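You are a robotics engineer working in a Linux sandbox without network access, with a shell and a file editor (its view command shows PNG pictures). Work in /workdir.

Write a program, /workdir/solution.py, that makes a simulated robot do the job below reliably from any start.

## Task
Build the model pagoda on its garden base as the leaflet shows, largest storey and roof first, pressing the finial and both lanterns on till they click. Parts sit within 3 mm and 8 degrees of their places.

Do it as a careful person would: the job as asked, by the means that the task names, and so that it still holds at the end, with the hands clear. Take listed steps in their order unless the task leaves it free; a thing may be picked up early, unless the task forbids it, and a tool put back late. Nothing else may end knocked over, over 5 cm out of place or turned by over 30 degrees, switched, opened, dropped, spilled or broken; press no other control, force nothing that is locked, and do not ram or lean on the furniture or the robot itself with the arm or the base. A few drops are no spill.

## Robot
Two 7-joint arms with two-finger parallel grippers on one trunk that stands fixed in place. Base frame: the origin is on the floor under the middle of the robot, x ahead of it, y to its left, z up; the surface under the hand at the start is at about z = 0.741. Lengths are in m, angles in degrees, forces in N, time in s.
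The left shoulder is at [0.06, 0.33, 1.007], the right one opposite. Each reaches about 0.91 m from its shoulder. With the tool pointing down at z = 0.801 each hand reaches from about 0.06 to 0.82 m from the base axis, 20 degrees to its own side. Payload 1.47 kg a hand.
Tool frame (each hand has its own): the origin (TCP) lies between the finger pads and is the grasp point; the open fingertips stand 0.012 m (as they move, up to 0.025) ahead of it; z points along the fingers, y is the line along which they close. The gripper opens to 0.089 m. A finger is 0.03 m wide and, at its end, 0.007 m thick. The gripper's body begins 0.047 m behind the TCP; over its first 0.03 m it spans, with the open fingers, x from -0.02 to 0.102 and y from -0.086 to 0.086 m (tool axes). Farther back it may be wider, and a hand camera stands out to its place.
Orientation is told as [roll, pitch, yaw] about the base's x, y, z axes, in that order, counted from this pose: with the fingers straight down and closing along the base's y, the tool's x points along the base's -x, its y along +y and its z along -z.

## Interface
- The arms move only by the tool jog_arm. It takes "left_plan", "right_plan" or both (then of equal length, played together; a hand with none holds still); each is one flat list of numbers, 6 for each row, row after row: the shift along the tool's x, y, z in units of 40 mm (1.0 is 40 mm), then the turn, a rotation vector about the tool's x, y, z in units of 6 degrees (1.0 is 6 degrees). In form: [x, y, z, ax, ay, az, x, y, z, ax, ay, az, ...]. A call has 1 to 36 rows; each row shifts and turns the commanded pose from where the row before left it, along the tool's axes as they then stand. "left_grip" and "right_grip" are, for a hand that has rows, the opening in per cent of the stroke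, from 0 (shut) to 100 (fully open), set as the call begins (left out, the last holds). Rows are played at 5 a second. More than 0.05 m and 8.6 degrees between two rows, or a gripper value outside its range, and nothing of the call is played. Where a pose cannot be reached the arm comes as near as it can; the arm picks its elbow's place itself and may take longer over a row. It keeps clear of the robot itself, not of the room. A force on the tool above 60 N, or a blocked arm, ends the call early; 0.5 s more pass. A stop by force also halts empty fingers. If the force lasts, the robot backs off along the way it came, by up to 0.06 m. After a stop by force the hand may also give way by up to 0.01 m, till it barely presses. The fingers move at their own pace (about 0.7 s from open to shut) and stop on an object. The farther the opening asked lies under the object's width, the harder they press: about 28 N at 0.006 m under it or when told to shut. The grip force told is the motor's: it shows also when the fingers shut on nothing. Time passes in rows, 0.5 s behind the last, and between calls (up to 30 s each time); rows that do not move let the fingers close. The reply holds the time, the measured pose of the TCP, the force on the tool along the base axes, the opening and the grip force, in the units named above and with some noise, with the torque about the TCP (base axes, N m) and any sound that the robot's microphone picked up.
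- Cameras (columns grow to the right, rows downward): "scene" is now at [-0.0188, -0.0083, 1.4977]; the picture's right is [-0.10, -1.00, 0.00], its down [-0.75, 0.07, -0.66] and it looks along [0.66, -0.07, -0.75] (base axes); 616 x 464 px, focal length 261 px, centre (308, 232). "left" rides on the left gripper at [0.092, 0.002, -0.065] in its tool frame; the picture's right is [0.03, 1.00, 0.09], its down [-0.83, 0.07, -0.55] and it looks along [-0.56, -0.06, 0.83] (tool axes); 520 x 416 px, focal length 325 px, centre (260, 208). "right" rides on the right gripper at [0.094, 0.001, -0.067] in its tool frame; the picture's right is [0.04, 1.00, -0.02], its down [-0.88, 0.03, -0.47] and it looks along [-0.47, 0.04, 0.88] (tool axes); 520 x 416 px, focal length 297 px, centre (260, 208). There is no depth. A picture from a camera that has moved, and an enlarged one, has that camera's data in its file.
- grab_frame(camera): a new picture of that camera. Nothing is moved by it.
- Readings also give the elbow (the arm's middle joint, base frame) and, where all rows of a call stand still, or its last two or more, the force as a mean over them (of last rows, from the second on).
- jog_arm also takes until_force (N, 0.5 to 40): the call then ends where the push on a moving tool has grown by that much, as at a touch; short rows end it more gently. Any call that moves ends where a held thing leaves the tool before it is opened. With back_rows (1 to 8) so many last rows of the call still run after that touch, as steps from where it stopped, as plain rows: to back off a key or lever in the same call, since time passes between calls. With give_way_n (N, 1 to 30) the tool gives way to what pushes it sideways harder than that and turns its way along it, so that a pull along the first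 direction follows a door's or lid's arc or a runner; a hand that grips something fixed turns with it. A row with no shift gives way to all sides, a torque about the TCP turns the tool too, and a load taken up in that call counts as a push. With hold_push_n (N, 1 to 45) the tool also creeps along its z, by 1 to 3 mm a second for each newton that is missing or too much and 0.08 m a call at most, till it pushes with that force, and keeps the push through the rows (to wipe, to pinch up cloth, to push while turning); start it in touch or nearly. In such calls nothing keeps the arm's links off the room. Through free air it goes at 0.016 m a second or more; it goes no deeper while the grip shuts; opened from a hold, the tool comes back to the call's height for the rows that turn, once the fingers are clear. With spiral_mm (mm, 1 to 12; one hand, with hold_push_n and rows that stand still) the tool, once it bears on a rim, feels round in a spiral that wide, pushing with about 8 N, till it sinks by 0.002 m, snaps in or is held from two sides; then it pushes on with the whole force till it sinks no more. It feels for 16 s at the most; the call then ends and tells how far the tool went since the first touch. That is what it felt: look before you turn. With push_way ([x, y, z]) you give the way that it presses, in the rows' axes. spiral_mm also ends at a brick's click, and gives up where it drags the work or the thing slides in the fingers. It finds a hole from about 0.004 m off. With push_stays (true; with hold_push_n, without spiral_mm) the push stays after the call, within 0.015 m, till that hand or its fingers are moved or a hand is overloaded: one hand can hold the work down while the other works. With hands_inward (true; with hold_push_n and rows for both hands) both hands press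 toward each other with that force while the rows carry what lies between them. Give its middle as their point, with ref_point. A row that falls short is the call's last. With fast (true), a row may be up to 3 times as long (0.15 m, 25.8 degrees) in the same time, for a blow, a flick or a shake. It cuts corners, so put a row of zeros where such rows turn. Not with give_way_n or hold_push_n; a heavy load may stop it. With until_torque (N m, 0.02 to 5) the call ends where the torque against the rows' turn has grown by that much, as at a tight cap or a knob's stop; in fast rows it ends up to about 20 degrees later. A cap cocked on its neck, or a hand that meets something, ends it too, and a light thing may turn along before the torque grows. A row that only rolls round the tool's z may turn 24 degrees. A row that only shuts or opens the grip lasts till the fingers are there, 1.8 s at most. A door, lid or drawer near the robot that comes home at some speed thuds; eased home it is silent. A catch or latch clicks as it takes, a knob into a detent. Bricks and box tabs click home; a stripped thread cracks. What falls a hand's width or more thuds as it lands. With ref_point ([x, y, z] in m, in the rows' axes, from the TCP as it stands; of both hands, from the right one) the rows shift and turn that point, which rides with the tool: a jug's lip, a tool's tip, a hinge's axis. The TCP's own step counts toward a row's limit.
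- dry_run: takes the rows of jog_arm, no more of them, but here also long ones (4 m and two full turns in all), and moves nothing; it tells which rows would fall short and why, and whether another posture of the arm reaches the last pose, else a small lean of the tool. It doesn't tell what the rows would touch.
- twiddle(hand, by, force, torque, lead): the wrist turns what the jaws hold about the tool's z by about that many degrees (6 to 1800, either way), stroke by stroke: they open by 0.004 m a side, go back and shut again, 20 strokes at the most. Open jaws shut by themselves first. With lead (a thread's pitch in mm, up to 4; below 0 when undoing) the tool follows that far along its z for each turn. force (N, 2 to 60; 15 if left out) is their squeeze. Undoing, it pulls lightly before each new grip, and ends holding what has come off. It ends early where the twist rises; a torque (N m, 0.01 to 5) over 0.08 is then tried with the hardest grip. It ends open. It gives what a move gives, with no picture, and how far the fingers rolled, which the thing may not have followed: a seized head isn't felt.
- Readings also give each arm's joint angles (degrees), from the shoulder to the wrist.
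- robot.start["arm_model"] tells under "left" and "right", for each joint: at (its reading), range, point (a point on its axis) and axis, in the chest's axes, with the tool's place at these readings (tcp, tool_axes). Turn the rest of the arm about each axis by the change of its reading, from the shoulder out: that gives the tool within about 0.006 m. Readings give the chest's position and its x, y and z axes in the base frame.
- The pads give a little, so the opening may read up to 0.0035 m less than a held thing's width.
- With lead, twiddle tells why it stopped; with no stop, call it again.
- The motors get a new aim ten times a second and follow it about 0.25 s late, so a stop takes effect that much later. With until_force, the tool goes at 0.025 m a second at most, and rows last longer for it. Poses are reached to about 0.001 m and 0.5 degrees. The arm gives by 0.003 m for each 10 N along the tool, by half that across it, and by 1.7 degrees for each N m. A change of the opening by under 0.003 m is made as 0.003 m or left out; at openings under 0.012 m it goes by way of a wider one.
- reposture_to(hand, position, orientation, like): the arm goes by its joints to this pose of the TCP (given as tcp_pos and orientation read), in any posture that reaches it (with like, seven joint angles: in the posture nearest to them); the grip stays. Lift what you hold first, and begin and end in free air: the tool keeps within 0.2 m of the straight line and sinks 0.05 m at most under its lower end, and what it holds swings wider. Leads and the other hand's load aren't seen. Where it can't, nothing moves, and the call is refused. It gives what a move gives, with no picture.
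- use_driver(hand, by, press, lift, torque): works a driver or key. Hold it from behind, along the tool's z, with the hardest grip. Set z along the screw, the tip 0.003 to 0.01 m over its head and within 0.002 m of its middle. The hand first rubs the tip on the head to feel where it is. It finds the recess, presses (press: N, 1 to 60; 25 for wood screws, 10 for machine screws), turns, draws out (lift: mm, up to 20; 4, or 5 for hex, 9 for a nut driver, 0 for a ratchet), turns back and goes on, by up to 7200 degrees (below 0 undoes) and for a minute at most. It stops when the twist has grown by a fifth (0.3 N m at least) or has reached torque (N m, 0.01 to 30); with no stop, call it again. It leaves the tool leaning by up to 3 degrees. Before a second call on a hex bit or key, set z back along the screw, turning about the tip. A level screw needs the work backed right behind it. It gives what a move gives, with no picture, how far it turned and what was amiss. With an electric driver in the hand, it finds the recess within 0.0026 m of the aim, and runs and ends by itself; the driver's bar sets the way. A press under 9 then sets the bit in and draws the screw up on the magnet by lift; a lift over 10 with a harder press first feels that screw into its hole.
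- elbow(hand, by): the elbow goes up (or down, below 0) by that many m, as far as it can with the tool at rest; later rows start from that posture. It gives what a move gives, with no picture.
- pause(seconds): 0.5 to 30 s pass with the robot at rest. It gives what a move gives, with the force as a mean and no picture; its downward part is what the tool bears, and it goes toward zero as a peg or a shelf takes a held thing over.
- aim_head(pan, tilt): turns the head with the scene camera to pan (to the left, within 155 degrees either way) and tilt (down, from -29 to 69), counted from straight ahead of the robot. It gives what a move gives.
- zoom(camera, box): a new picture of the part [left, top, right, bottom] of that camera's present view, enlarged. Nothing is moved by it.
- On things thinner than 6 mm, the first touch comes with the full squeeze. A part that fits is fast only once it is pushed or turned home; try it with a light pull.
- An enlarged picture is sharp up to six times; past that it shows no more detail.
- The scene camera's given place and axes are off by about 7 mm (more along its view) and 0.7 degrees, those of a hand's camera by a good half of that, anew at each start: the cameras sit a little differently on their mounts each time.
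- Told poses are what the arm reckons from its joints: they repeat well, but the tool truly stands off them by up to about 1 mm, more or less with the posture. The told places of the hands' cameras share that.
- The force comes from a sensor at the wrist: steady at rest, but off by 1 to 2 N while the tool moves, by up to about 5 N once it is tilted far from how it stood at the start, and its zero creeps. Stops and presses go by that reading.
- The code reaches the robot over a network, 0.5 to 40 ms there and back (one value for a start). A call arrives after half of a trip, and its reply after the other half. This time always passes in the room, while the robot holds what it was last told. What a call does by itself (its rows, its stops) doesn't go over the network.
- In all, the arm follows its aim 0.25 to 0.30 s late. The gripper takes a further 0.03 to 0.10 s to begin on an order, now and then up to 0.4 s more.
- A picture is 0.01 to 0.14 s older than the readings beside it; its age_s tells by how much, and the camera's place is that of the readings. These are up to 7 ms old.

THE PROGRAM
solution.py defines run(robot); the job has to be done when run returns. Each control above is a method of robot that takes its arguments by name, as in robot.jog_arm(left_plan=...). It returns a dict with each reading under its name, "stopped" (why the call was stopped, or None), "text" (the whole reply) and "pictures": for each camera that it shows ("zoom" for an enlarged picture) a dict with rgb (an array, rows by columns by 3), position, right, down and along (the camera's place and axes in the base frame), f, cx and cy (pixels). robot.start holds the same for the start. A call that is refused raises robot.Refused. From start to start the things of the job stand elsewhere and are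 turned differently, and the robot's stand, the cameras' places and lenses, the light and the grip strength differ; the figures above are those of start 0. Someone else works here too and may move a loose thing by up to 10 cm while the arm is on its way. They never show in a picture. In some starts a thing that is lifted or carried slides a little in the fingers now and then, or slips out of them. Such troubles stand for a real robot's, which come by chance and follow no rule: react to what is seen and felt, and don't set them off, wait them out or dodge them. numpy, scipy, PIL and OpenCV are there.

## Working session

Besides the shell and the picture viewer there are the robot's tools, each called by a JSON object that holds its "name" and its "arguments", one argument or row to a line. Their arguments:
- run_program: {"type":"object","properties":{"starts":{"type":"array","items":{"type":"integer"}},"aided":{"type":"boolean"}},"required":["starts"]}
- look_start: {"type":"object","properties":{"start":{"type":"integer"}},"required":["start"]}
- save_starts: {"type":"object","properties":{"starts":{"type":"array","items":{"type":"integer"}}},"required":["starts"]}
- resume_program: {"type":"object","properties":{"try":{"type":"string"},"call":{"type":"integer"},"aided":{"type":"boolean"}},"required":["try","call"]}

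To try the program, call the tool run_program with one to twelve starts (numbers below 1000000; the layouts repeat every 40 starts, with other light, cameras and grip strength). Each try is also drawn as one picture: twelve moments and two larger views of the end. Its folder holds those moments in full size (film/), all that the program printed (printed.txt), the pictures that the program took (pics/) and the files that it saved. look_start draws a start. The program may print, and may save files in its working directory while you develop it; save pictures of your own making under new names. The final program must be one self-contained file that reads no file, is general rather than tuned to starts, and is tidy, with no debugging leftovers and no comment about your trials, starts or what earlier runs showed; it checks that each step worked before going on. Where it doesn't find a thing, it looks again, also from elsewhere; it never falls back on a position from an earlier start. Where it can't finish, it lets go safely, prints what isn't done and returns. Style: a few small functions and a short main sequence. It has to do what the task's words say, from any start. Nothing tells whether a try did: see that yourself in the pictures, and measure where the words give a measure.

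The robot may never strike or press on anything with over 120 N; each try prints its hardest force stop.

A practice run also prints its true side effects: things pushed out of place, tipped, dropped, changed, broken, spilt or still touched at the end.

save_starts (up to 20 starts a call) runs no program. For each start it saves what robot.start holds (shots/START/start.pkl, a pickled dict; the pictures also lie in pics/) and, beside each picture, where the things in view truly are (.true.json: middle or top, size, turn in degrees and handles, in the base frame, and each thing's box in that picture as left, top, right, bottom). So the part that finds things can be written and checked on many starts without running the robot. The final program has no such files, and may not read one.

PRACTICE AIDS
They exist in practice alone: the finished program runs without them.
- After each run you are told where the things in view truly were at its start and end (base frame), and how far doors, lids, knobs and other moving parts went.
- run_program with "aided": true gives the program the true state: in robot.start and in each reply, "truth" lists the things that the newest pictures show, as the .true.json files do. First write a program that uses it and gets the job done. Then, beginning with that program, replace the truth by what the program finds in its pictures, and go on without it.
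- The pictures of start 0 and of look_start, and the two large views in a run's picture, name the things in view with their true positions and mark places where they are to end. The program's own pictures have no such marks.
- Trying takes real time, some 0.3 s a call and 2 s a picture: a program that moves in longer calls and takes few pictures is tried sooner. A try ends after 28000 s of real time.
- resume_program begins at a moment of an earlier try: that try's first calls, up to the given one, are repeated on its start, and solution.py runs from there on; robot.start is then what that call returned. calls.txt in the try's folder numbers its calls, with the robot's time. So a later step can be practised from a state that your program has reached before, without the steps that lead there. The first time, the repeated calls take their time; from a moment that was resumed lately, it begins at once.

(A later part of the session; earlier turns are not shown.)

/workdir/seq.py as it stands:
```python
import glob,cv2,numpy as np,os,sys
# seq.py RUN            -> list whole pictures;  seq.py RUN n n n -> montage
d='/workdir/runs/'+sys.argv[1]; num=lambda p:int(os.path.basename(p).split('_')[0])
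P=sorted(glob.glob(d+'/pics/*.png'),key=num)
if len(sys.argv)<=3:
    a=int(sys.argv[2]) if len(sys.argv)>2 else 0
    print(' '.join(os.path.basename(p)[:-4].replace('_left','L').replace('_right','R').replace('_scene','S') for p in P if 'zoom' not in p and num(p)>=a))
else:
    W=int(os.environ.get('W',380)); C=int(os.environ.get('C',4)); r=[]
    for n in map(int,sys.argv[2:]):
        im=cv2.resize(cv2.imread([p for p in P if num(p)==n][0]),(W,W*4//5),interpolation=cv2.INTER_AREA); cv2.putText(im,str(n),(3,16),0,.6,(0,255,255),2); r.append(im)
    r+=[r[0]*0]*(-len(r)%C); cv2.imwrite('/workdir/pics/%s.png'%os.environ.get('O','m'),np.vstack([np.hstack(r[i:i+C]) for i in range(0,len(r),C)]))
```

View /workdir/runs/055_start164/film.png

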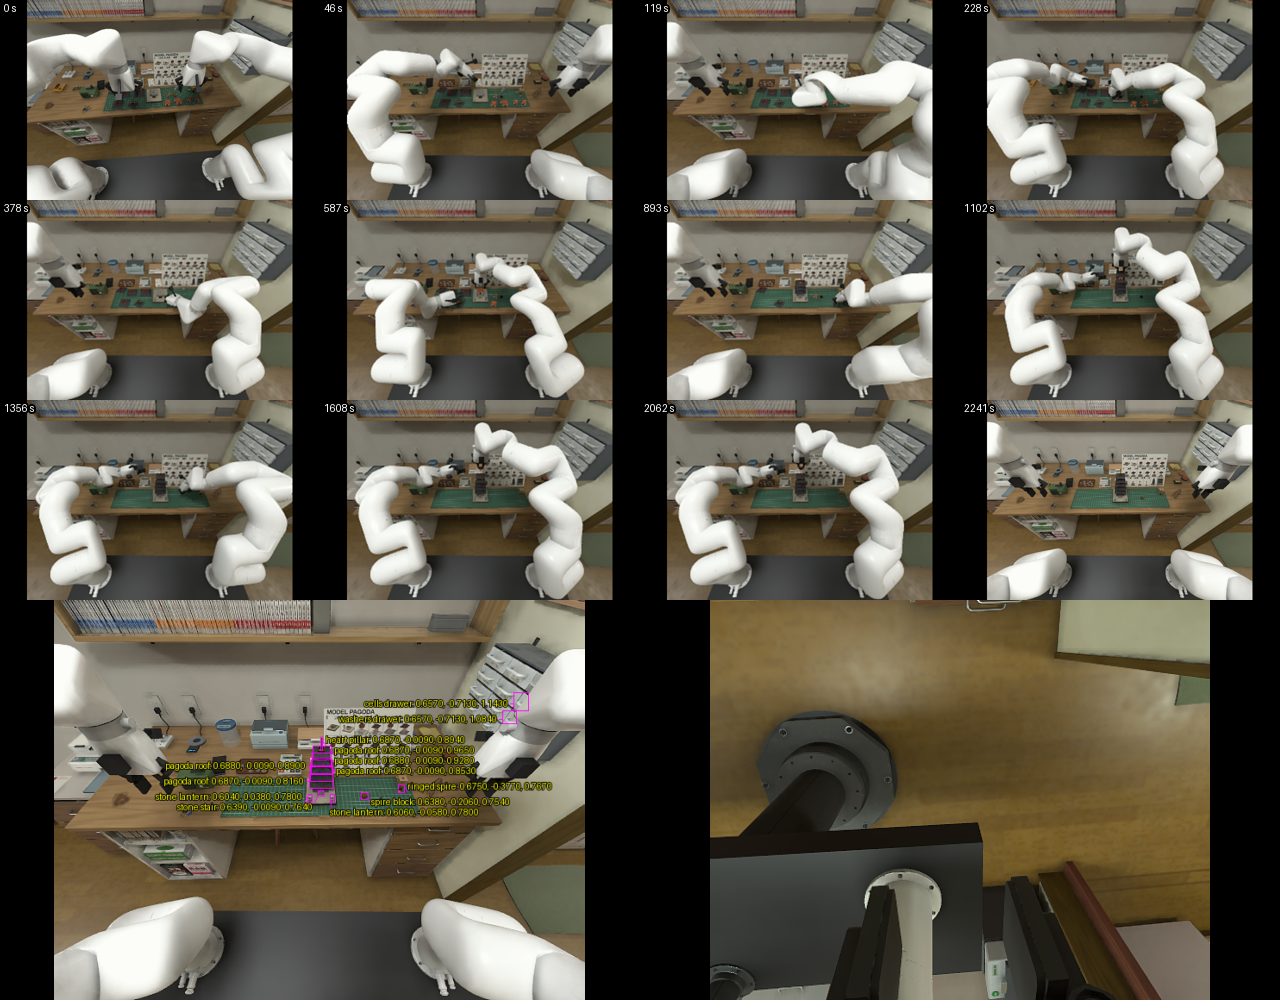

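```bash
cd /workdir && cat > dev/m55.py <<'E'
import glob,cv2,numpy as np,re,os
ims=[]
for d in sorted(glob.glob('runs/055_start*')):
    P=sorted(glob.glob(d+'/pics/*.png'),key=lambda p:int(os.path.basename(p).split('_')[0]))
    k=max(i for i,p in enumerate(P) if 'scene' in p)
    im=cv2.imread(P[min(k+1,len(P)-1)]); im=cv2.resize(im,(616,464)); h,w=im.shape[:2]
    im=im[:,w//2-110:w//2+110].copy(); cv2.putText(im,d[-3:],(5,20),0,.7,(0,255,255),2); ims.append(im)
    print(d,[os.path.basename(p).split('_')[0] for p in P if 'scene' in p])
cv2.imwrite('pics/end055.png',np.vstack([np.hstack(ims[:6]),np.hstack(ims[6:])]))
T={166:"608 -121 806 176;608 -121 842 -4;608 -121 879 -94;608 -121 915 -4;608 -121 951 176;608 -121 958 86;608 -120 983 0;608 -120 1016 0;562 -117 756 -94;531 -68 771 0;525 -162 771 0",
167:"642 -37 816 -94;643 -38 852 86;643 -37 889 86;643 -37 925 176;643 -38 961 -94;643 -37 968 85;643 -38 992 0;643 -38 1025 0;595 -35 766 -94;566 15 782 0;559 -78 782 0",
168:"651 -44 820 85;652 -44 857 -5;652 -44 894 85;652 -45 932 -5;652 -44 969 175;652 -44 976 -6;652 -44 1001 0;652 -45 1035 0;604 -41 769 -95;574 9 785 0;566 -86 785 0",
169:"604 -81 824 -1;604 -81 861 -91;604 -81 898 89;604 -82 935 -91;603 -82 972 -91;604 -83 980 -92;604 -82 1005 0;604 -82 1038 0;557 -79 773 -92;524 -31 789 0;521 -126 789 0",
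170:"692 -25 824 -178;692 -25 861 -88;692 -25 899 -88;693 -24 936 92;693 -23 973 -88;693 -23 980 -178;693 -23 1005 0;693 -24 1038 0;645 -27 773 -88;608 20 789 0;612 -76 789 0",
171:"587 -11 809 95;587 -10 845 95;587 -10 881 95;588 -10 917 -175;588 -10 953 95;588 -10 960 -174;588 -9 984 0;588 -9 1017 0;541 -15 760 -85;504 28 775 0;512 -64 775 0",
172:"659 -119 813 84;660 -119 851 -7;660 -120 888 -97;660 -120 926 83;660 -120 963 83;660 -119 970 -8;660 -120 995 0;660 -120 1029 0;612 -113 762 -97;583 -61 778 0;572 -157 778 0",
174:"676 -106 824 87;676 -106 861 87;676 -106 898 177;677 -106 935 -93;677 -107 971 -93;677 -106 979 177;677 -106 1003 0;677 -106 1037 0;630 -103 773 -93;599 -55 789 0;594 -150 789 0",
175:"611 -162 820 84;612 -162 857 -6;612 -163 894 -96;612 -162 931 173;613 -162 968 -6;613 -163 975 82;614 -163 1000 0;613 -163 1034 0;564 -156 769 -97;536 -105 785 0;525 -200 785 0"}
for s,t in T.items():
    A=np.array([r.split() for r in t.split(';')],float); L,R=A[9,:2],A[10,:2]
    k=(A[4,2]-A[0,2])/148; y=(L-R)/np.linalg.norm(L-R); x=np.array([y[1],-y[0]]); c=(L+R)/2+x*81.5*k; yaw=np.degrees(np.arctan2(x[1],x[0]))
    print(s,'scale %.3f/%.3f'%(k,np.linalg.norm(L-R)/96),'tower off %.1f'%np.linalg.norm(A[:8,:2]-c,axis=1).max(),'stair %.1f'%np.linalg.norm(A[8,:2]-c+x*47.3*k),'yaw %.1f'%np.abs((A[[0,1,2,3,4,5,8],3]-yaw+45)%90-45).max(),'z',np.round(np.r_[A[0,2]-A[9,2],np.diff(A[:8,2]),A[9,2]-A[8,2]]/k,1))
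E
python3 dev/m55.py; for s in 164 165 173; do echo $s; python3 seq.py 055_start$s 450 | cut -c1-1500; done
```

```text
runs/055_start164 ['000', '009', '116', '1109', '1227', '1345', '1463', '1581', '1699']
runs/055_start165 ['000', '010', '121', '364', '736', '795']
runs/055_start166 ['000', '010', '109', '1205', '1271', '1298', '1429', '1671']
runs/055_start167 ['000', '010', '118', '1118']
runs/055_start168 ['000', '010', '119', '1197', '1317', '1473']
runs/055_start169 ['000', '010', '111', '1020', '1220', '1242', '1302', '1423']
runs/055_start170 ['000', '010', '118', '568', '804', '1232']
runs/055_start171 ['000', '010', '106', '637', '1281', '1310']
runs/055_start172 ['000', '010', '120', '218', '622', '1088', '1249', '1343', '1403']
runs/055_start173 ['000', '009', '100', '961', '1121', '1385', '1452', '1513']
runs/055_start174 ['000', '010', '120', '1069', '1146', '1278']
runs/055_start175 ['000', '010', '117', '418', '527', '1294']
166 scale 0.980/0.981 tower off 1.0 stair 0.6 yaw 0.3 z [35.7 36.7 37.8 36.7 36.7  7.1 25.5 33.7 15.3]
167 scale 0.980/0.971 tower off 1.0 stair 1.3 yaw 0.7 z [34.7 36.7 37.8 36.7 36.7  7.1 24.5 33.7 16.3]
168 scale 1.007/0.993 tower off 1.6 stair 0.5 yaw 1.2 z [34.8 36.8 36.8 37.7 36.8  7.  24.8 33.8 15.9]
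169 scale 1.000/0.990 tower off 1.9 stair 0.7 yaw 0.8 z [35. 37. 37. 37. 37.  8. 25. 33. 16.]
170 scale 1.007/1.001 tower off 1.9 stair 0.7 yaw 0.4 z [34.8 36.8 37.7 36.8 36.8  7.  24.8 32.8 15.9]
171 scale 0.973/0.962 tower off 2.4 stair 0.2 yaw 1.0 z [34.9 37.  37.  37.  37.   7.2 24.7 33.9 15.4]
172 scale 1.014/1.007 tower off 1.7 stair 0.1 yaw 1.5 z [34.5 37.5 36.5 37.5 36.5  6.9 24.7 33.5 15.8]
174 scale 0.993/0.991 tower off 1.5 stair 1.4 yaw 0.0 z [35.2 37.3 37.3 37.3 36.2  8.1 24.2 34.2 16.1]
175 scale 1.000/0.996 tower off 2.8 stair 0.6 yaw 1.4 z [35. 37. 37. 37. 37.  7. 25. 34. 16.]
164
458L 465L 471L 490R 492L 496R 498L 505R 507L 513R 518R 525L 544R 546L 550R 552L 557R 559L 568L 576L 582L 599R 601L 606R 608L 613R 615L 620R 626R 633R 650L 652R 656L 658R 663L 665R 670L 675L 682L 698R 700L 704R 706L 711R 713L 719R 725R 732R 748L 750R 755L 757R 762L 764R 770L 778L 784L 800R 802L 806R 808L 813R 815L 820R 825R 833R 844L 846R 850L 852R 857L 859R 865L 869L 876R 886L 888R 893L 895R 900L 902R 913R 924R 933R 945L 956L 959L 966L 974L 976R 982R 987R 993R 1002L 1004R 1008L 1010R 1014L 1016R 1027L 1029R 1034L 1036R 1053L 1055R 1059L 1061R 1094R 1104R 1109S 1118R 1127L 1129R 1133L 1135R 1146L 1148R 1152L 1154R 1171L 1173R 1177L 1179R 1212R 1222R 1227S 1236R 1245L 1247R 1251L 1253R 1264L 1266R 1270L 1272R 1289L 1291R 1295L 1297R 1330R 1340R 1345S 1354R 1363L 1365R 1369L 1371R 1382L 1384R 1388L 1390R 1407L 1409R 1413L 1415R 1448R 1458R 1463S 1472R 1481L 1483R 1487L 1489R 1500L 1502R 1506L 1508R 1525L 1527R 1531L 1533R 1566R 1576R 1581S 1590R 1599L 1601R 1605L 1607R 1618L 1620R 1624L 1626R 1643L 1645R 1649L 1651R 1684R 1694R 1699S 1708R 1717L 1719R 1723L 1725R 1736L 1738R 1742L 1744R 1761L 1763R 1767L 1769R
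165
451L 461L 465L 471L 489R 491L 495R 497L 503R 505L 510R 515R 522L 538R 540L 544R 546L 551R 553L 563L 567L 573L 589R 591L 595R 597L 602R 604L 609R 614R 621L 640R 642L 646R 648L 653R 655L 666L 675L 682L 691L 699L 707R 714R 722L 731L 736S 745L 756L 763L 771R 778R 787L 791L 795S 804L 823R 825L 829R 831L 836R 838L 845R 852R 859L 877R 879L 883R 885L 890R 892L 900L 905L 911L 928R 930L 934R 936L 941R 943L 948R 957R 965L 981R 983L 987R 989L 994R 996L 1005L 1014L 1022L 1041R 1043L 1047R 1049L 1054R 1056L 1069R 1076R 1085R 1095L 1110L 1118L 1120R 1129R 1133R 1141L 1152L 1159L 1167R 1174R 1183L 1190L 1199R 1206R 1214L 1221L 1229R 1236R 1245L 1252L 1260R 1267R 1275L 1282L 1291R 1298R 1306L 1314L 1322R 1329R 1337L 1344L 1352R 1359R 1367L 1374L 1383R 1390R 1399L 1406L 1414R 1421R 1429L 1436L 1444R 1451R 1459L 1466L 1475R 1482R 1491L 1498L 1506R 1513R 1521L 1528L 1536R 1543R 1551L 1558L 1567R 1574R 1583L 1590L 1598R 1605R 1613L 1620L 1628R 1635R 1643L 1650L 1659R 1666R 1675L 1682L 1690R 1697R
173
450R 452L 456R 458L 464R 466L 472R 478R 484R 502L 504R 508L 510R 515L 517R 524L 531L 539R 558L 560R 564L 566R 571L 573R 582R 587R 593R 610L 612R 617L 619R 624L 626R 631L 637L 644R 662L 664R 668L 670R 675L 677R 686R 692R 699R 714L 716R 720L 722R 727L 729R 735L 741L 747R 763L 765R 769L 771R 777L 779R 789R 794R 801R 817L 819R 823L 825R 830L 832R 838L 842L 848L 868R 870L 874R 876L 881R 883L 891R 898R 905R 920L 927L 948R 956R 961S 969R 983L 990L 1011R 1021R 1026L 1033L 1041R 1048R 1056L 1063L 1071R 1080L 1087L 1095R 1102R 1111R 1117R 1121S 1129R 1144L 1151L 1187R 1196R 1203L 1210L 1218R 1225R 1233L 1240L 1249R 1257L 1264L 1272R 1279R 1287L 1294L 1302R 1309R 1318L 1325L 1333R 1341L 1348L 1356R 1363R 1372R 1380R 1385S 1393R 1408L 1415L 1439R 1447R 1452S 1460R 1475L 1482L 1502R 1509R 1513S 1521R
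```

View /workdir/pics/end055.png

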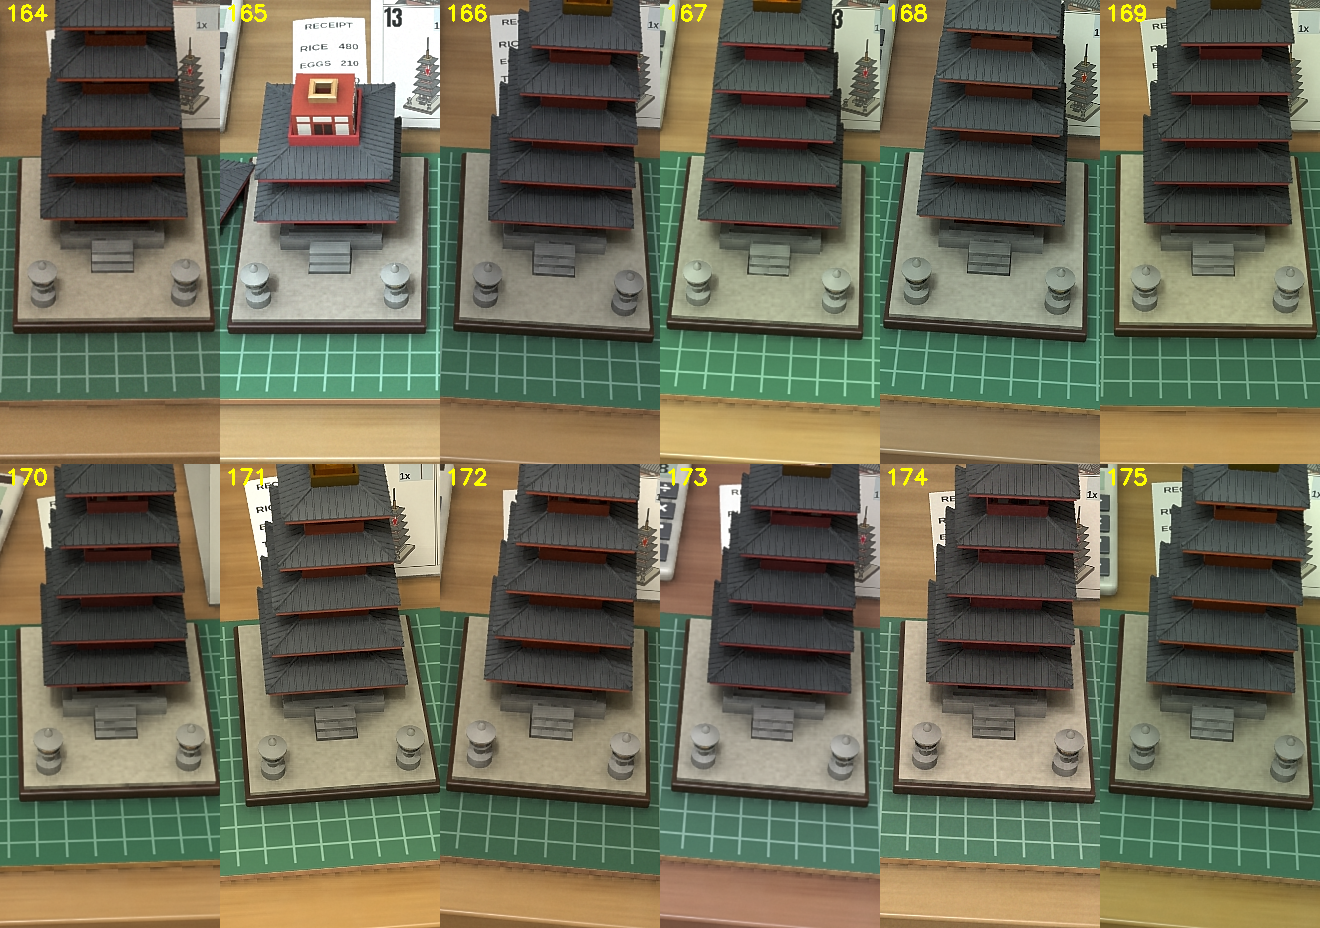

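```bash
cd /workdir && W=330 python3 seq.py 055_start164 957 960 967 975 977 1003 1005 1009 1011 1015 1017 1028 1035 1037 1060 1062; O=m2 W=330 python3 seq.py 055_start173 898 899 905 906 921 928 948 949 956 957 969 970 984 991 1011 1012; sed -n 1,400p runs/055_start164/calls.txt | tail -2
```

```text
399 580.9 s zoom
400 580.9 s grab_frame
```

View /workdir/pics/m.png

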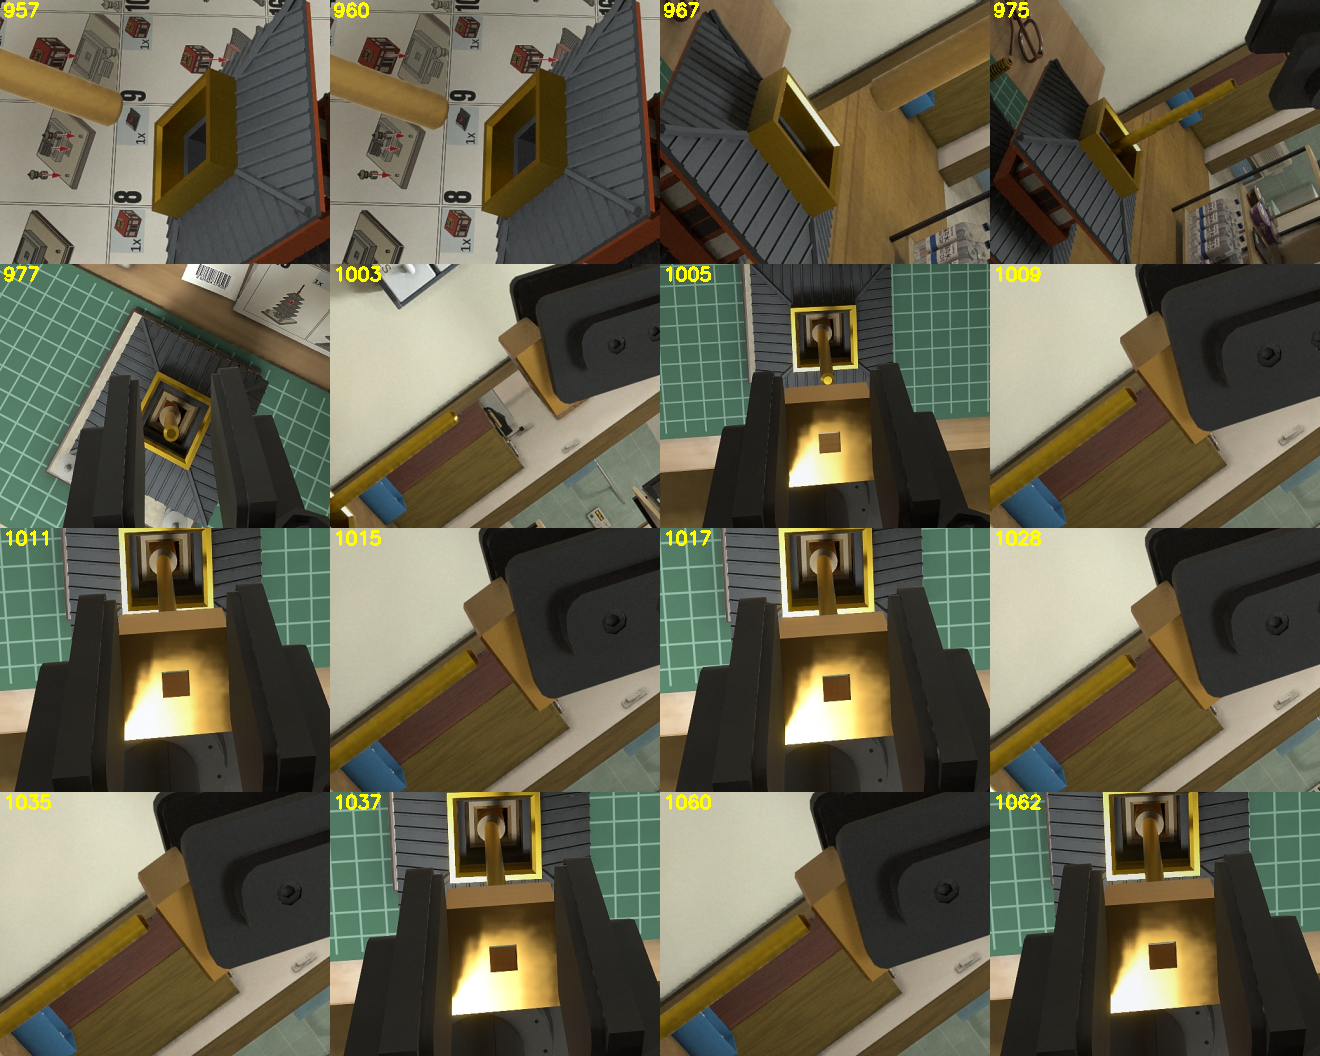

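View /workdir/pics/m2.png

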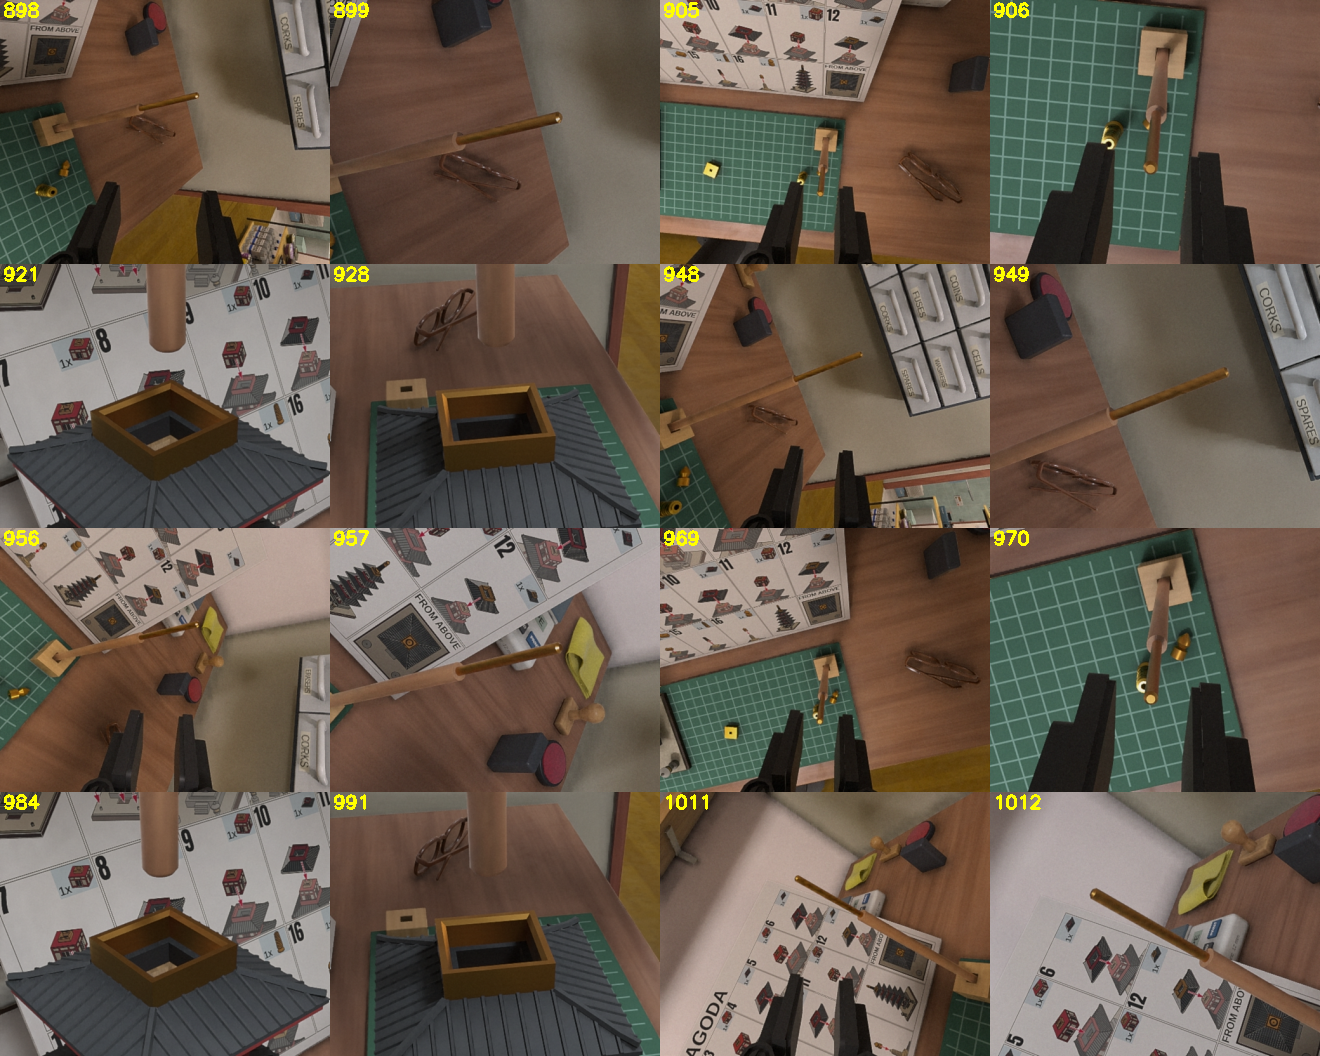

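```bash
cd /workdir && cat src/c_vision.py src/c_vmatch.py src/h_look.py
```

```text
# ---------------------------------------------------------------- pictures and edge fitting

class View:
    """A picture with its camera's pose, and the faces of whatever may hide things in it."""

    def __init__(self, rgb, pose, f, centre, white, covers):
        self.rgb, self.pose, self.f, self.centre, self.white, self.covers = rgb, pose, f, centre, white, covers
        self.size = np.array(rgb.shape[1::-1])

    def tones(self):
        return cv2.GaussianBlur(np.sqrt(self.rgb.astype(np.float32) + 12) * 20, (0, 0), 0.8)

    def project(self, points):
        p = apply(inverse(self.pose), points)
        return self.centre + self.f * p[..., :2] / np.maximum(p[..., 2:], 1e-3)

    def rays(self, pixels):
        d = (np.asarray(pixels, float) - self.centre) / self.f
        return np.concatenate([d, np.ones_like(d[..., :1])], -1) @ self.pose[:3, :3].T

    def on_level(self, pixels, height):
        d = self.rays(pixels)
        return self.pose[:3, 3] + d * (height - self.pose[2, 3]) / np.minimum(d[..., 2:], -1e-3)

    def inside(self, pixels, margin=3):
        return ((pixels >= margin) & (pixels <= self.size - 1 - margin)).all(-1)

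    def pixel_size(self, point):
        return np.maximum(apply(inverse(self.pose), point)[..., 2], 0.02) / self.f

    def crop(self, point, pixel_size, half):
        """The part of the view round a point, with pixels of the given size there."""
        factor, middle = self.pixel_size(point) / pixel_size, self.project(point)
        side = int(round((2 * half + 1) / factor))
        factor = (2 * half + 1) / side
        rgb = cv2.resize(cv2.getRectSubPix(self.rgb, (side, side), tuple(middle)), (2 * half + 1,) * 2,
                         interpolation=cv2.INTER_AREA if factor < 1 else cv2.INTER_CUBIC)
        return View(rgb, self.pose, self.f * factor, half + (self.centre - middle) * factor, self.white, self.covers)


def sample(image, pixels):
    flat = np.asarray(pixels, np.float32).reshape(len(pixels), -1, 2)
    values = cv2.remap(image, flat, None, cv2.INTER_LINEAR, borderMode=cv2.BORDER_REPLICATE)
    return values.reshape(np.shape(pixels)[:-1] + image.shape[2:])


def first_hit(quads, rays):
    """Depth and index of the nearest quadrilateral that each ray meets from its front (camera frame, z = 1)."""
    depth, index = np.full(len(rays), np.inf), np.full(len(rays), -1)
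    normals = np.cross(quads[:, 2] - quads[:, 0], quads[:, 3] - quads[:, 1])
    offsets = (normals * quads.mean(1)).sum(1)
    flat = quads[..., :2] / np.maximum(quads[..., 2:], 1e-3)
    near = np.flatnonzero((offsets < 0) & (quads[..., 2].max(1) > 0.01)
                          & (flat.max(1) >= rays[:, :2].min(0, initial=9)).all(1)
                          & (flat.min(1) <= rays[:, :2].max(0, initial=-9)).all(1))
    if len(near):
        walls = np.cross(quads[near], np.roll(quads[near], -1, 1))
        within = np.logical_and.reduce([rays @ walls[:, k].T <= 1e-15 for k in range(4)])
        ray, face = np.nonzero(within)
        face = near[face]
        hits = offsets[face] / np.minimum((normals[face] * rays[ray]).sum(1), -1e-15)
        order = np.argsort(-hits)
        depth[ray[order]], index[ray[order]] = hits[order], face[order]
    return depth, index


def seen_from(view, points, quads, slack):
    """Which of the points (base frame) no quadrilateral hides."""
    to_camera = inverse(view.pose)
    p = apply(to_camera, points)
    return first_hit(apply(to_camera, quads), p / np.maximum(p[:, 2:], 1e-3))[0] > p[:, 2] - slack


def outline(view, thing, covers=(), count=400):
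    """Points on the edges that the view shows of a thing, and the edges' directions, in the thing's frame."""
    mesh, points = thing.mesh, thing.points()
    eye = apply(inverse(thing.pose), view.pose[:3, 3])
    a, b = ((mesh.normals * (eye - mesh.points[mesh.faces[:, 0]])).sum(1) > 0)[mesh.sides.T]
    edges = mesh.edges[(a != b) | ((mesh.sharp | mesh.border) & a)]
    ends = view.project(points)[edges]
    run = np.r_[0, np.cumsum(np.minimum(np.linalg.norm(ends[:, 1] - ends[:, 0], axis=1), 2000) + 1e-9)]
    spacing = max(2.0, run[-1] / count / 10)
    stops = np.arange(0.7, run[-1], spacing)
    k = np.searchsorted(run, stops) - 1
    begin, end = mesh.points[edges[k].T]
    spots = begin + (end - begin) * ((stops - run[k]) / (run[k + 1] - run[k]))[:, None]
    placed = apply(thing.pose, spots)
    pixels = view.project(placed)
    keep = view.inside(pixels)
    strides = np.linalg.norm(pixels - np.roll(pixels, 1, 0), axis=1).clip(0, spacing) * keep
    keep &= np.diff(np.cumsum(strides) // max(1.9, strides.sum() / count), prepend=0) > 0
    for quads, slack in ((points[mesh.faces], 0.4 * MM), (covers, 1.0 * MM)):
        if len(quads):
            keep[keep] = seen_from(view, placed[keep], quads, slack)
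    return spots[keep], unit(end - begin)[keep]


def across(view, pose, points, tangents):
    """Pixels of edge points, and the directions across the edges in the picture."""
    pixels = view.project(apply(pose, points))
    along = unit(view.project(apply(pose, points + tangents * 1e-4)) - pixels)
    return pixels, along[:, ::-1] * (1, -1)


def edge_offsets(view, pixels, normals, reach):
    """How far along each normal an edge lies that agrees with the others (pixels), and how clear it is (0 to 1)."""
    steps = np.arange(-int(reach) - 3, int(reach) + 4)
    sideways = normals[:, ::-1] * (1, -1)
    grid = (pixels[:, None, None] + steps[:, None, None] * normals[:, None, None]
            + np.array([-3, -1.5, 0, 1.5, 3])[:, None] * sideways[:, None, None])
    tones = sample(view.tones, grid)
    slope = np.linalg.norm((tones[:, 2:] - tones[:, :-2]).mean(2), axis=2) / 2
    skew = np.linalg.norm(tones[:, 1:-1, 3] - tones[:, 1:-1, 1], axis=2) / 3
    before, here, after = slope[:, :-2], slope[:, 1:-1], slope[:, 2:]
    clear = here ** 2 / (here ** 2 + 9 + 6 * skew[:, 1:-1] ** 2) * ((here >= before) & (here > after))
    places = steps[2:-2] + np.clip(0.5 * (after - before) / np.maximum(2 * here - before - after, 1e-6), -1, 1)
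    rows, shifts = np.arange(len(pixels)), ball(reach, max(1, reach / 10))[:, :2]
    votes = cv2.GaussianBlur(clear, (5, 1), 1)[rows, np.round(shifts @ normals.T).astype(int) - steps[2]].sum(1)
    common = normals @ shifts[(votes * np.exp(-0.15 * (shifts ** 2).sum(1) / reach ** 2)).argmax()]
    best = (clear * here ** 0.4 / (1 + ((places - common[:, None]) / (1 + 0.3 * reach)) ** 2) ** 2).argmax(1)
    return places[rows, best], clear[rows, best]


class Sighting:
    """The picture's edges that lie nearest to a thing's outline."""

    def __init__(self, view, thing, others, reach):
        self.view, self.thing = view, thing
        self.points, tangents = outline(view, thing, covers_of(view, thing, others))
        pixels, self.normals = across(view, thing.pose, self.points, tangents)
        self.sizes = view.pixel_size(apply(thing.pose, self.points))
        self.reach, offsets, self.clear = 2.0, np.zeros(0), np.zeros(0)
        if len(pixels):
            self.reach = max(2.0, reach / np.median(self.sizes))
            offsets, self.clear = edge_offsets(view, pixels, self.normals, self.reach)
        self.found = pixels + self.normals * offsets[:, None]
        self.weights = self.clear / (0.16 + (0.1 * MM / self.sizes) ** 2) * 30 / (30 + len(pixels))

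    def misses(self):
        return ((self.view.project(apply(self.thing.pose, self.points)) - self.found) * self.normals).sum(1)


def covers_of(view, thing, others):
    """The faces, of the robot and of other things, that lie near the line of sight to a thing."""
    eye, centre = view.pose[:3, 3], thing.centre()
    near = [other.faces() for other in others if other.mesh is not thing.mesh and other.pose is not None
            and np.linalg.norm(np.cross(other.centre() - eye, unit(centre - eye))) < other.radius + thing.radius]
    return np.concatenate([view.covers] + near)


def adjust(arrange, x, spreads, sightings, tolerance=0.3):
    """One robust least-squares step; arrange(x) puts things and cameras in place, x is 0 within its spreads."""
    def misses(values):
        arrange(values)
        return np.concatenate([sighting.misses() for sighting in sightings])

    now, step, eye = misses(x), np.zeros(len(x)), np.eye(len(x))
    slopes = np.array([(misses(x + row * spreads * 1e-3) - now) * 1e3 for row in eye])
    weights = np.concatenate([sighting.weights for sighting in sightings])
    widths = np.concatenate([np.full(len(s.points), s.reach * tolerance) for s in sightings])
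    for k in range(6):
        trusted = slopes * weights / (1 + ((now + step @ slopes) / widths / (2 if k < 2 else 1)) ** 2) ** 2
        step = -np.linalg.solve(trusted @ slopes.T + eye, trusted @ now + x / spreads)
    arrange(x + step * spreads)
    return x + step * spreads


def fit(freedoms, views, others=()):
    """Moves things onto their edges in the views; each has a pivot and six spreads (mm, degrees) about it.
    The views may shift a little too, and are returned so."""
    things, views = [thing for thing, _, _ in freedoms], [copy.copy(view) for view in views if view.tones.size]
    poses, eyes = [thing.pose for thing in things], [view.pose for view in views]
    spreads = np.concatenate([np.r_[np.multiply(s[:3], MM), np.radians(s[3:])] for _, _, s in freedoms]
                             + [np.full(3 * len(views), 0.5 * MM)])

    def arrange(x):
        for (thing, pivot, _), pose, motion in zip(freedoms, poses, x[:6 * len(things)].reshape(-1, 6)):
            thing.pose = pivot @ twist(motion) @ np.linalg.solve(pivot, pose)
        for view, eye, offset in zip(views, eyes, x[6 * len(things):].reshape(-1, 3)):
            view.pose = frame(offset) @ eye

    x = np.zeros(len(spreads))
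    for reach in (3, 3, 2, 1.5, 1, 0.7, 0.5):
        x = adjust(arrange, x, spreads, [Sighting(view, thing, [*things, *others], reach * MM)
                                         for view in views for thing in things])
    return views
# ---------------------------------------------------------------- recognising things

# Colours against the plinth's grey: log red/green, log blue/green, log brightness, then the spread of each.
PALETTE = {
    "orange": (0.7, -0.25, -0.38, 0.15, 0.36, 0.5), "red": (0.7, -0.1, -0.55, 0.17, 0.25, 0.5),
    "gold": (0.26, -1.0, -0.5, 0.17, 0.36, 0.65), "wood": (0.26, -0.4, -0.15, 0.1, 0.16, 0.45),
    "stone": (0, -0.01, -0.2, 0.08, 0.08, 0.55), "slate": (-0.03, 0.05, -0.75, 0.07, 0.07, 0.3),
    "gravel": (0.03, -0.07, 0.12, 0.1, 0.1, 0.4), "white": (0.07, -0.1, -0.45, 0.14, 0.1, 0.5)}
WAYS = 8


def greenish(rgb):
    return (rgb[..., 1] > 1.15 * rgb[..., 0] + 5) & (rgb[..., 1] > 0.9 * rgb[..., 2])


def hues(view, rgb):
    red, green, blue = np.moveaxis(np.log(rgb / view.white + 0.05).astype(np.float32), -1, 0)
    return np.stack([red - green, np.maximum(blue - green, -1.1), (red + green) / 2], -1)


def likeness(view, rgb, colours):
    """How well each pixel suits each of the colours (0 to 1)."""
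    palette = np.float32([PALETTE[colour] for colour in colours])
    return 1 / (1 + ((((hues(view, rgb)[..., None, :] - palette[:, :3]) / palette[:, 3:]) ** 2).sum(-1) / 5) ** 2)


def edge_strengths(image):
    """Per pixel: how clear an edge runs there in each direction (0 to 1)."""
    dx, dy = (np.atleast_3d(cv2.Sobel(image, -1, k, 1 - k, scale=1 / 8)) for k in (1, 0))
    xx, xy, yy = ((a * b).sum(2, keepdims=True) for a, b in ((dx, dx), (dx, dy), (dy, dy)))
    cos, sin = (f(np.arange(WAYS, dtype=np.float32) * np.pi / WAYS) for f in (np.cos, np.sin))
    slope = xx * cos ** 2 + 2 * xy * cos * sin + yy * sin ** 2
    return slope / (slope + 14 + 10 * (xx + yy - slope))


def evidence(view, colours, main):
    """Per pixel: edges, of the picture or of its patches of the main colour; then the likeness to each colour."""
    tints = likeness(view, view.rgb, colours)
    patches = cv2.morphologyEx(tints[..., colours.index(main)], cv2.MORPH_CLOSE, np.ones((5, 5)))
    edges = np.maximum(edge_strengths(view.tones), edge_strengths(cv2.GaussianBlur(patches ** 2 * 45, (0, 0), 1.0)))
    return np.concatenate([edges, tints], 2)


def template(view, thing, covers, colours):
    """Where in the view's evidence to look up the thing: its edges (kinds 0 to 3, by direction), its colours (4),
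    and its main colour round about it (5)."""
    pixels, normals = across(view, thing.pose, *outline(view, thing, covers, 150))
    ways = np.round(np.arctan2(normals[:, 1], normals[:, 0]) / np.pi * WAYS) % WAYS
    corners = view.project(thing.points())
    grid = np.stack(np.meshgrid(*np.linspace(corners.min(0) - 4, corners.max(0) + 4, 12).T), -1).reshape(-1, 2)
    grid = grid[view.inside(grid)]
    faces = first_hit(apply(inverse(view.pose), np.concatenate([thing.faces(), covers])),
                      np.c_[(grid - view.centre) / view.f, np.ones(len(grid))])[1]
    names = np.r_[thing.mesh.colours, ["any"] * len(covers) + [thing.shape.colour]][faces]
    spots = np.c_[grid, WAYS + np.searchsorted(colours, names), 4 + (faces < 0)]
    return np.r_[np.c_[pixels, ways, ways // 2], spots[names != "any"]]


def match(thing, views, poses, offsets, pixel_size, others=()):
    """Of these poses, each shifted by any of the offsets, the one that the views bear out best, with its score."""
    centre, colours = apply(poses[0], thing.middle), sorted(set(thing.mesh.colours) - {"any"})
    half = int(1.5 * (thing.radius + np.linalg.norm(offsets, axis=1).max()) / pixel_size) + 8
    strides = np.array([1, 2 * half + 1]) * (WAYS + len(colours))
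    sums, counts = np.zeros((len(poses), 6, len(offsets))), np.zeros((len(poses), 6, 1))
    for view in views:
        if view.inside(view.project(apply(poses[0], thing.mesh.points))).mean() > 0.15:
            crop = view.crop(centre, pixel_size, half)
            table = evidence(crop, colours, thing.shape.colour).ravel()
            covers = covers_of(crop, thing.at(poses[0]), others)
            moves, back = np.unique(np.round(crop.project(centre + offsets) - half) @ strides, return_inverse=True)
            for k, pose in enumerate(poses):
                spots = template(crop, thing.at(pose), covers, colours)
                spots = spots[view.inside((spots[:, :2] - crop.centre) * view.f / crop.f + view.centre)]
                places = (np.round(spots[:, :2]) @ strides + spots[:, 2])[:, None] + moves
                kinds = np.float32(spots[:, 3] == np.arange(6)[:, None])
                sums[k] += (kinds @ table.take(places.astype(int), mode="clip"))[:, back]
                counts[k] += kinds.sum(1, keepdims=True)
    shares, weights = (sums + 0.6) / (counts + 4), np.sqrt(counts[:, :4] + 4)
    edges = np.exp((np.log(shares[:, :4]) * weights).sum(1) / weights.sum(1))
    scores = edges * np.sqrt(shares[:, 4] * (1 - 0.95 * shares[:, 5] ** 2))
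    k, j = np.unravel_index(scores.argmax(), scores.shape)
    MARK(edges[k, j], shares[k, 4, j], shares[k, 5, j])
    return scores[k, j], frame(offsets[j]) @ poses[k]


def certainty(thing, views, others=()):
    return match(thing, views, [thing.pose], np.zeros((1, 3)), min(0.65 * MM, thing.radius / 30), others)[0]


def ball(radius, step, rise=0.0):
    """Offsets on a grid, out to the radius sideways and to the rise up and down."""
    flat, tall = (np.arange(-int(r / step), int(r / step) + 1) * step for r in (radius, rise))
    grid = np.stack(np.meshgrid(flat, flat, tall), -1).reshape(-1, 3)
    return grid[np.hypot(*grid.T[:2]) <= radius * 1.01]


def about(thing, motion):
    """The thing's pose after a turn about its centre, in the base frame's axes."""
    return frame(thing.centre()) @ motion @ frame(-thing.centre()) @ thing.pose
# ---------------------------------------------------------------- looking closely

def vantage(arm, points, subjects, across=(), keep_off=()):
    """Takes the hand to where its camera sees the points clearly: from above, or across other lines of sight."""
    centre = (points.min(0) + points.max(0)) / 2
    poses = [arm.looking_at(centre, attitude(arm.outward(centre) + heading, tilt) @ turn("z", roll), distance, -8)
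             for distance in (0.17, 0.23, 0.3, 0.4) for heading in range(-60, 61, 30) for tilt in range(0, 101, 20)
             for roll in (0, -60, 60)]
    screens = box_faces(np.concatenate([arm.other.boxes()] + [thing.pose @ thing.boxes for thing in arm.rig.standing()
                                                              if thing not in subjects]))

    def worth(pose):
        eye = pose @ arm.mount
        sight, seen = centre - eye[:3, 3], apply(inverse(eye), points[::1 + len(points) // 60])
        clear = first_hit(apply(inverse(eye), screens), seen / seen[:, 2:])[0] > seen[:, 2] - 8 * MM
        clear &= (np.abs(seen[:, :2]) < 0.6 * seen[:, 2:]).all(1)
        slant = min([min(np.sin(np.radians(angle(sight, line))), 0.94) for line in across] or [-unit(sight)[2] ** 3])
        return (clear.mean() + 0.02) * slant / (np.linalg.norm(sight) + 0.25 + 0.0006 * apart(pose, arm.pose)[1])

    best = sorted(((worth(pose), pose) for pose in arm.within_reach(poses, keep_off)), key=first)[-20:]
    for _, pose in sorted(best, key=lambda one: -one[0] * (0.15 + max(arm.headroom(one[1]), -10 * MM)))[:8]:
        with contextlib.suppress(Trouble):
            return arm.travel(pose)
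    raise Trouble(f"the {arm.hand} camera cannot get a view of the {subjects[0].name}")


def share_in_view(rig, thing, view):
    points = thing.points()
    return (view.inside(view.project(points)) & seen_from(view, points, covers_of(view, thing, rig.things), 5 * MM)).mean()


def presence(rig, part, camera, whole):
    """How well a camera's present view bears a part out at its place; in doubt, an enlarged one decides."""
    (focus, radius), spreads = part.handle(), (2, 2, 1, 1, 1, 4)
    score = settle(rig, part.at(part.pose), [whole], spreads) * (radius > 12 * whole.pixel_size(focus))
    if score < FAINT:
        view = camera.close_up(whole, focus, radius + 10 * MM)
        score = max(score, settle(rig, part.at(part.pose), [view], spreads))
        SNAP('presence', [view], [part], rig)
    DBG('  presence', camera.name, part.name, score) if score < FAINT or camera is rig.head else 0
    return score


def check_neighbours(rig, part, camera, whole):
    """Forgets the place of any loose part near this one that the view should show there but does not."""
    for other in rig.loose():
        near = other is not part and np.linalg.norm((other.centre() - part.centre())[:2]) < 0.17
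        if near and share_in_view(rig, other, whole) > 0.8 and presence(rig, other, camera, whole) < ABSENT:
            DBG('gone', other.name)
            rig.forget(other)


def track(rig, part, views, pivot, spreads):
    """Fits a part that may have slid or swung a little about a pivot's y; tells how well the views bear it out."""
    size, sway = min(part.radius / 25, 1.2 * MM), min(4, 0.25 / part.radius)
    poses = [pivot @ turn("y", k * sway) @ inverse(pivot) @ part.pose for k in sorted(range(-5, 6), key=abs)]
    offsets = ball(12 * size, size, spreads[1] * MM)[:, (0, 2, 1)] @ pivot[:3, :3].T
    rival = part.at(match(part, views, poses, offsets, size, rig.things)[1])
    scores = [settle(rig, thing, views, spreads, pivot=pivot) for thing in (part, rival)]
    if scores[1] > scores[0] + 0.04:
        DBG('  jumped', scores)
        part.pose = rival.pose
    return max(scores)


def nearer_arm(rig, part):
    return min(rig.arms, key=lambda arm: np.linalg.norm(arm.home[:3, 3] - part.centre()))


def likeliest(rig, part, views):
    """The score and the pose at which close views best show a part: resting, or else askew, or else tumbled."""
    def best():
        return max(((score * plausibility(rig, part, pose), pose) for score, pose in finds), key=first)

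    rivals = [part.at(part.pose), part.at(guess(rig, part, views, under(rig, part))[1])]
    finds = [(settle(rig, rival, views), rival.pose) for rival in rivals]
    if best()[0] < SURE:
        finds += [guess_askew(rig, part, views, pose) for _, pose in finds]
    if best()[0] < SURE:
        finds.append(guess_tumbled(rig, part, views, part.pose))
        DBG('  askew', finds)
    return best()


def make_room(rig, part):
    """Notes that the leaflet or the desk's other things stand farther off than was allowed for, if a part lies there."""
    x, y, z = apply(inverse(rig.leaflet.pose @ LEAFLET_LEAN), part.points()).T
    if x.min() < 0:
        depth = x[(np.abs(y) < rig.leaflet.mesh.high[1] - 10 * MM) & (z > 0)].max(initial=0)
        rig.leaflet.pose = rig.leaflet.pose @ shift(min(depth, 8 * MM))
    rig.desk.boxes, ways = np.array(rig.desk.shape.boxes), np.array([(1, 0, 0), (0, 1, 0), (0, -1, 0)])
    for room in rig.desk.boxes[2:]:
        offsets, half = apply(inverse(rig.desk.pose), part.points()) - room[:3, 3], room.diagonal()[:3]
        depths = (offsets @ ways.T + np.abs(ways) @ half)[(np.abs(offsets) < half).all(1)].max(0, initial=0)
        room[:3, 3] += ways[depths.argmin()] * depths.min()


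def inspect(rig, part):
    """Finds just how a loose part lies, from two close views."""
    arm, supposed, (focus, radius) = nearer_arm(rig, part), part.at(part.pose), part.handle()
    arm.other.retire()
    wholes, views, lengthwise = [], [], [part.pose[:3, 2]] * int(part.long)
    for _ in range(2):
        across = [focus - views[0].pose[:3, 3], *lengthwise] if views else [] if part.fallen() else lengthwise
        vantage(arm, part.points()[np.linalg.norm(part.points() - focus, axis=1) < radius + MM], [part], across)
        wholes.append(arm.camera.whole())
        views.append(arm.camera.doubled() if part.fallen() else arm.camera.close_up(wholes[-1], focus, radius + 15 * MM))
        if len(views) == 1:
            check_neighbours(rig, part, arm.camera, wholes[0])
    if part.fallen():
        score, part.pose = max(guess_fallen_pillar(rig, part, views), key=first)
        DBG('  streak', part.pose, part.top() * 1000)
        settle(rig, part, views, (1, 1, 0.5, 0.2, 0.2, 0.5))
    elif part.long:
        score = track(rig, part, views + wholes, frame(focus), (2, 2, 3, 1, 1, 1))
    else:
        score, part.pose = likeliest(rig, part, views)
    if part.shape.period == ROUND:
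        part.pose = frame(part.pose[:3, 3]) @ pointing(part.pose[:3, 2])
    DBG('inspect', part.name, score, part.pose, part.top() * 1000 if part.long else '')
    SNAP('inspect', views, [part], rig)
    if score < FAINT:
        part.pose = supposed.pose
        rig.forget(part)
        rig.doubted.append(supposed)
    else:
        make_room(rig, part)
```

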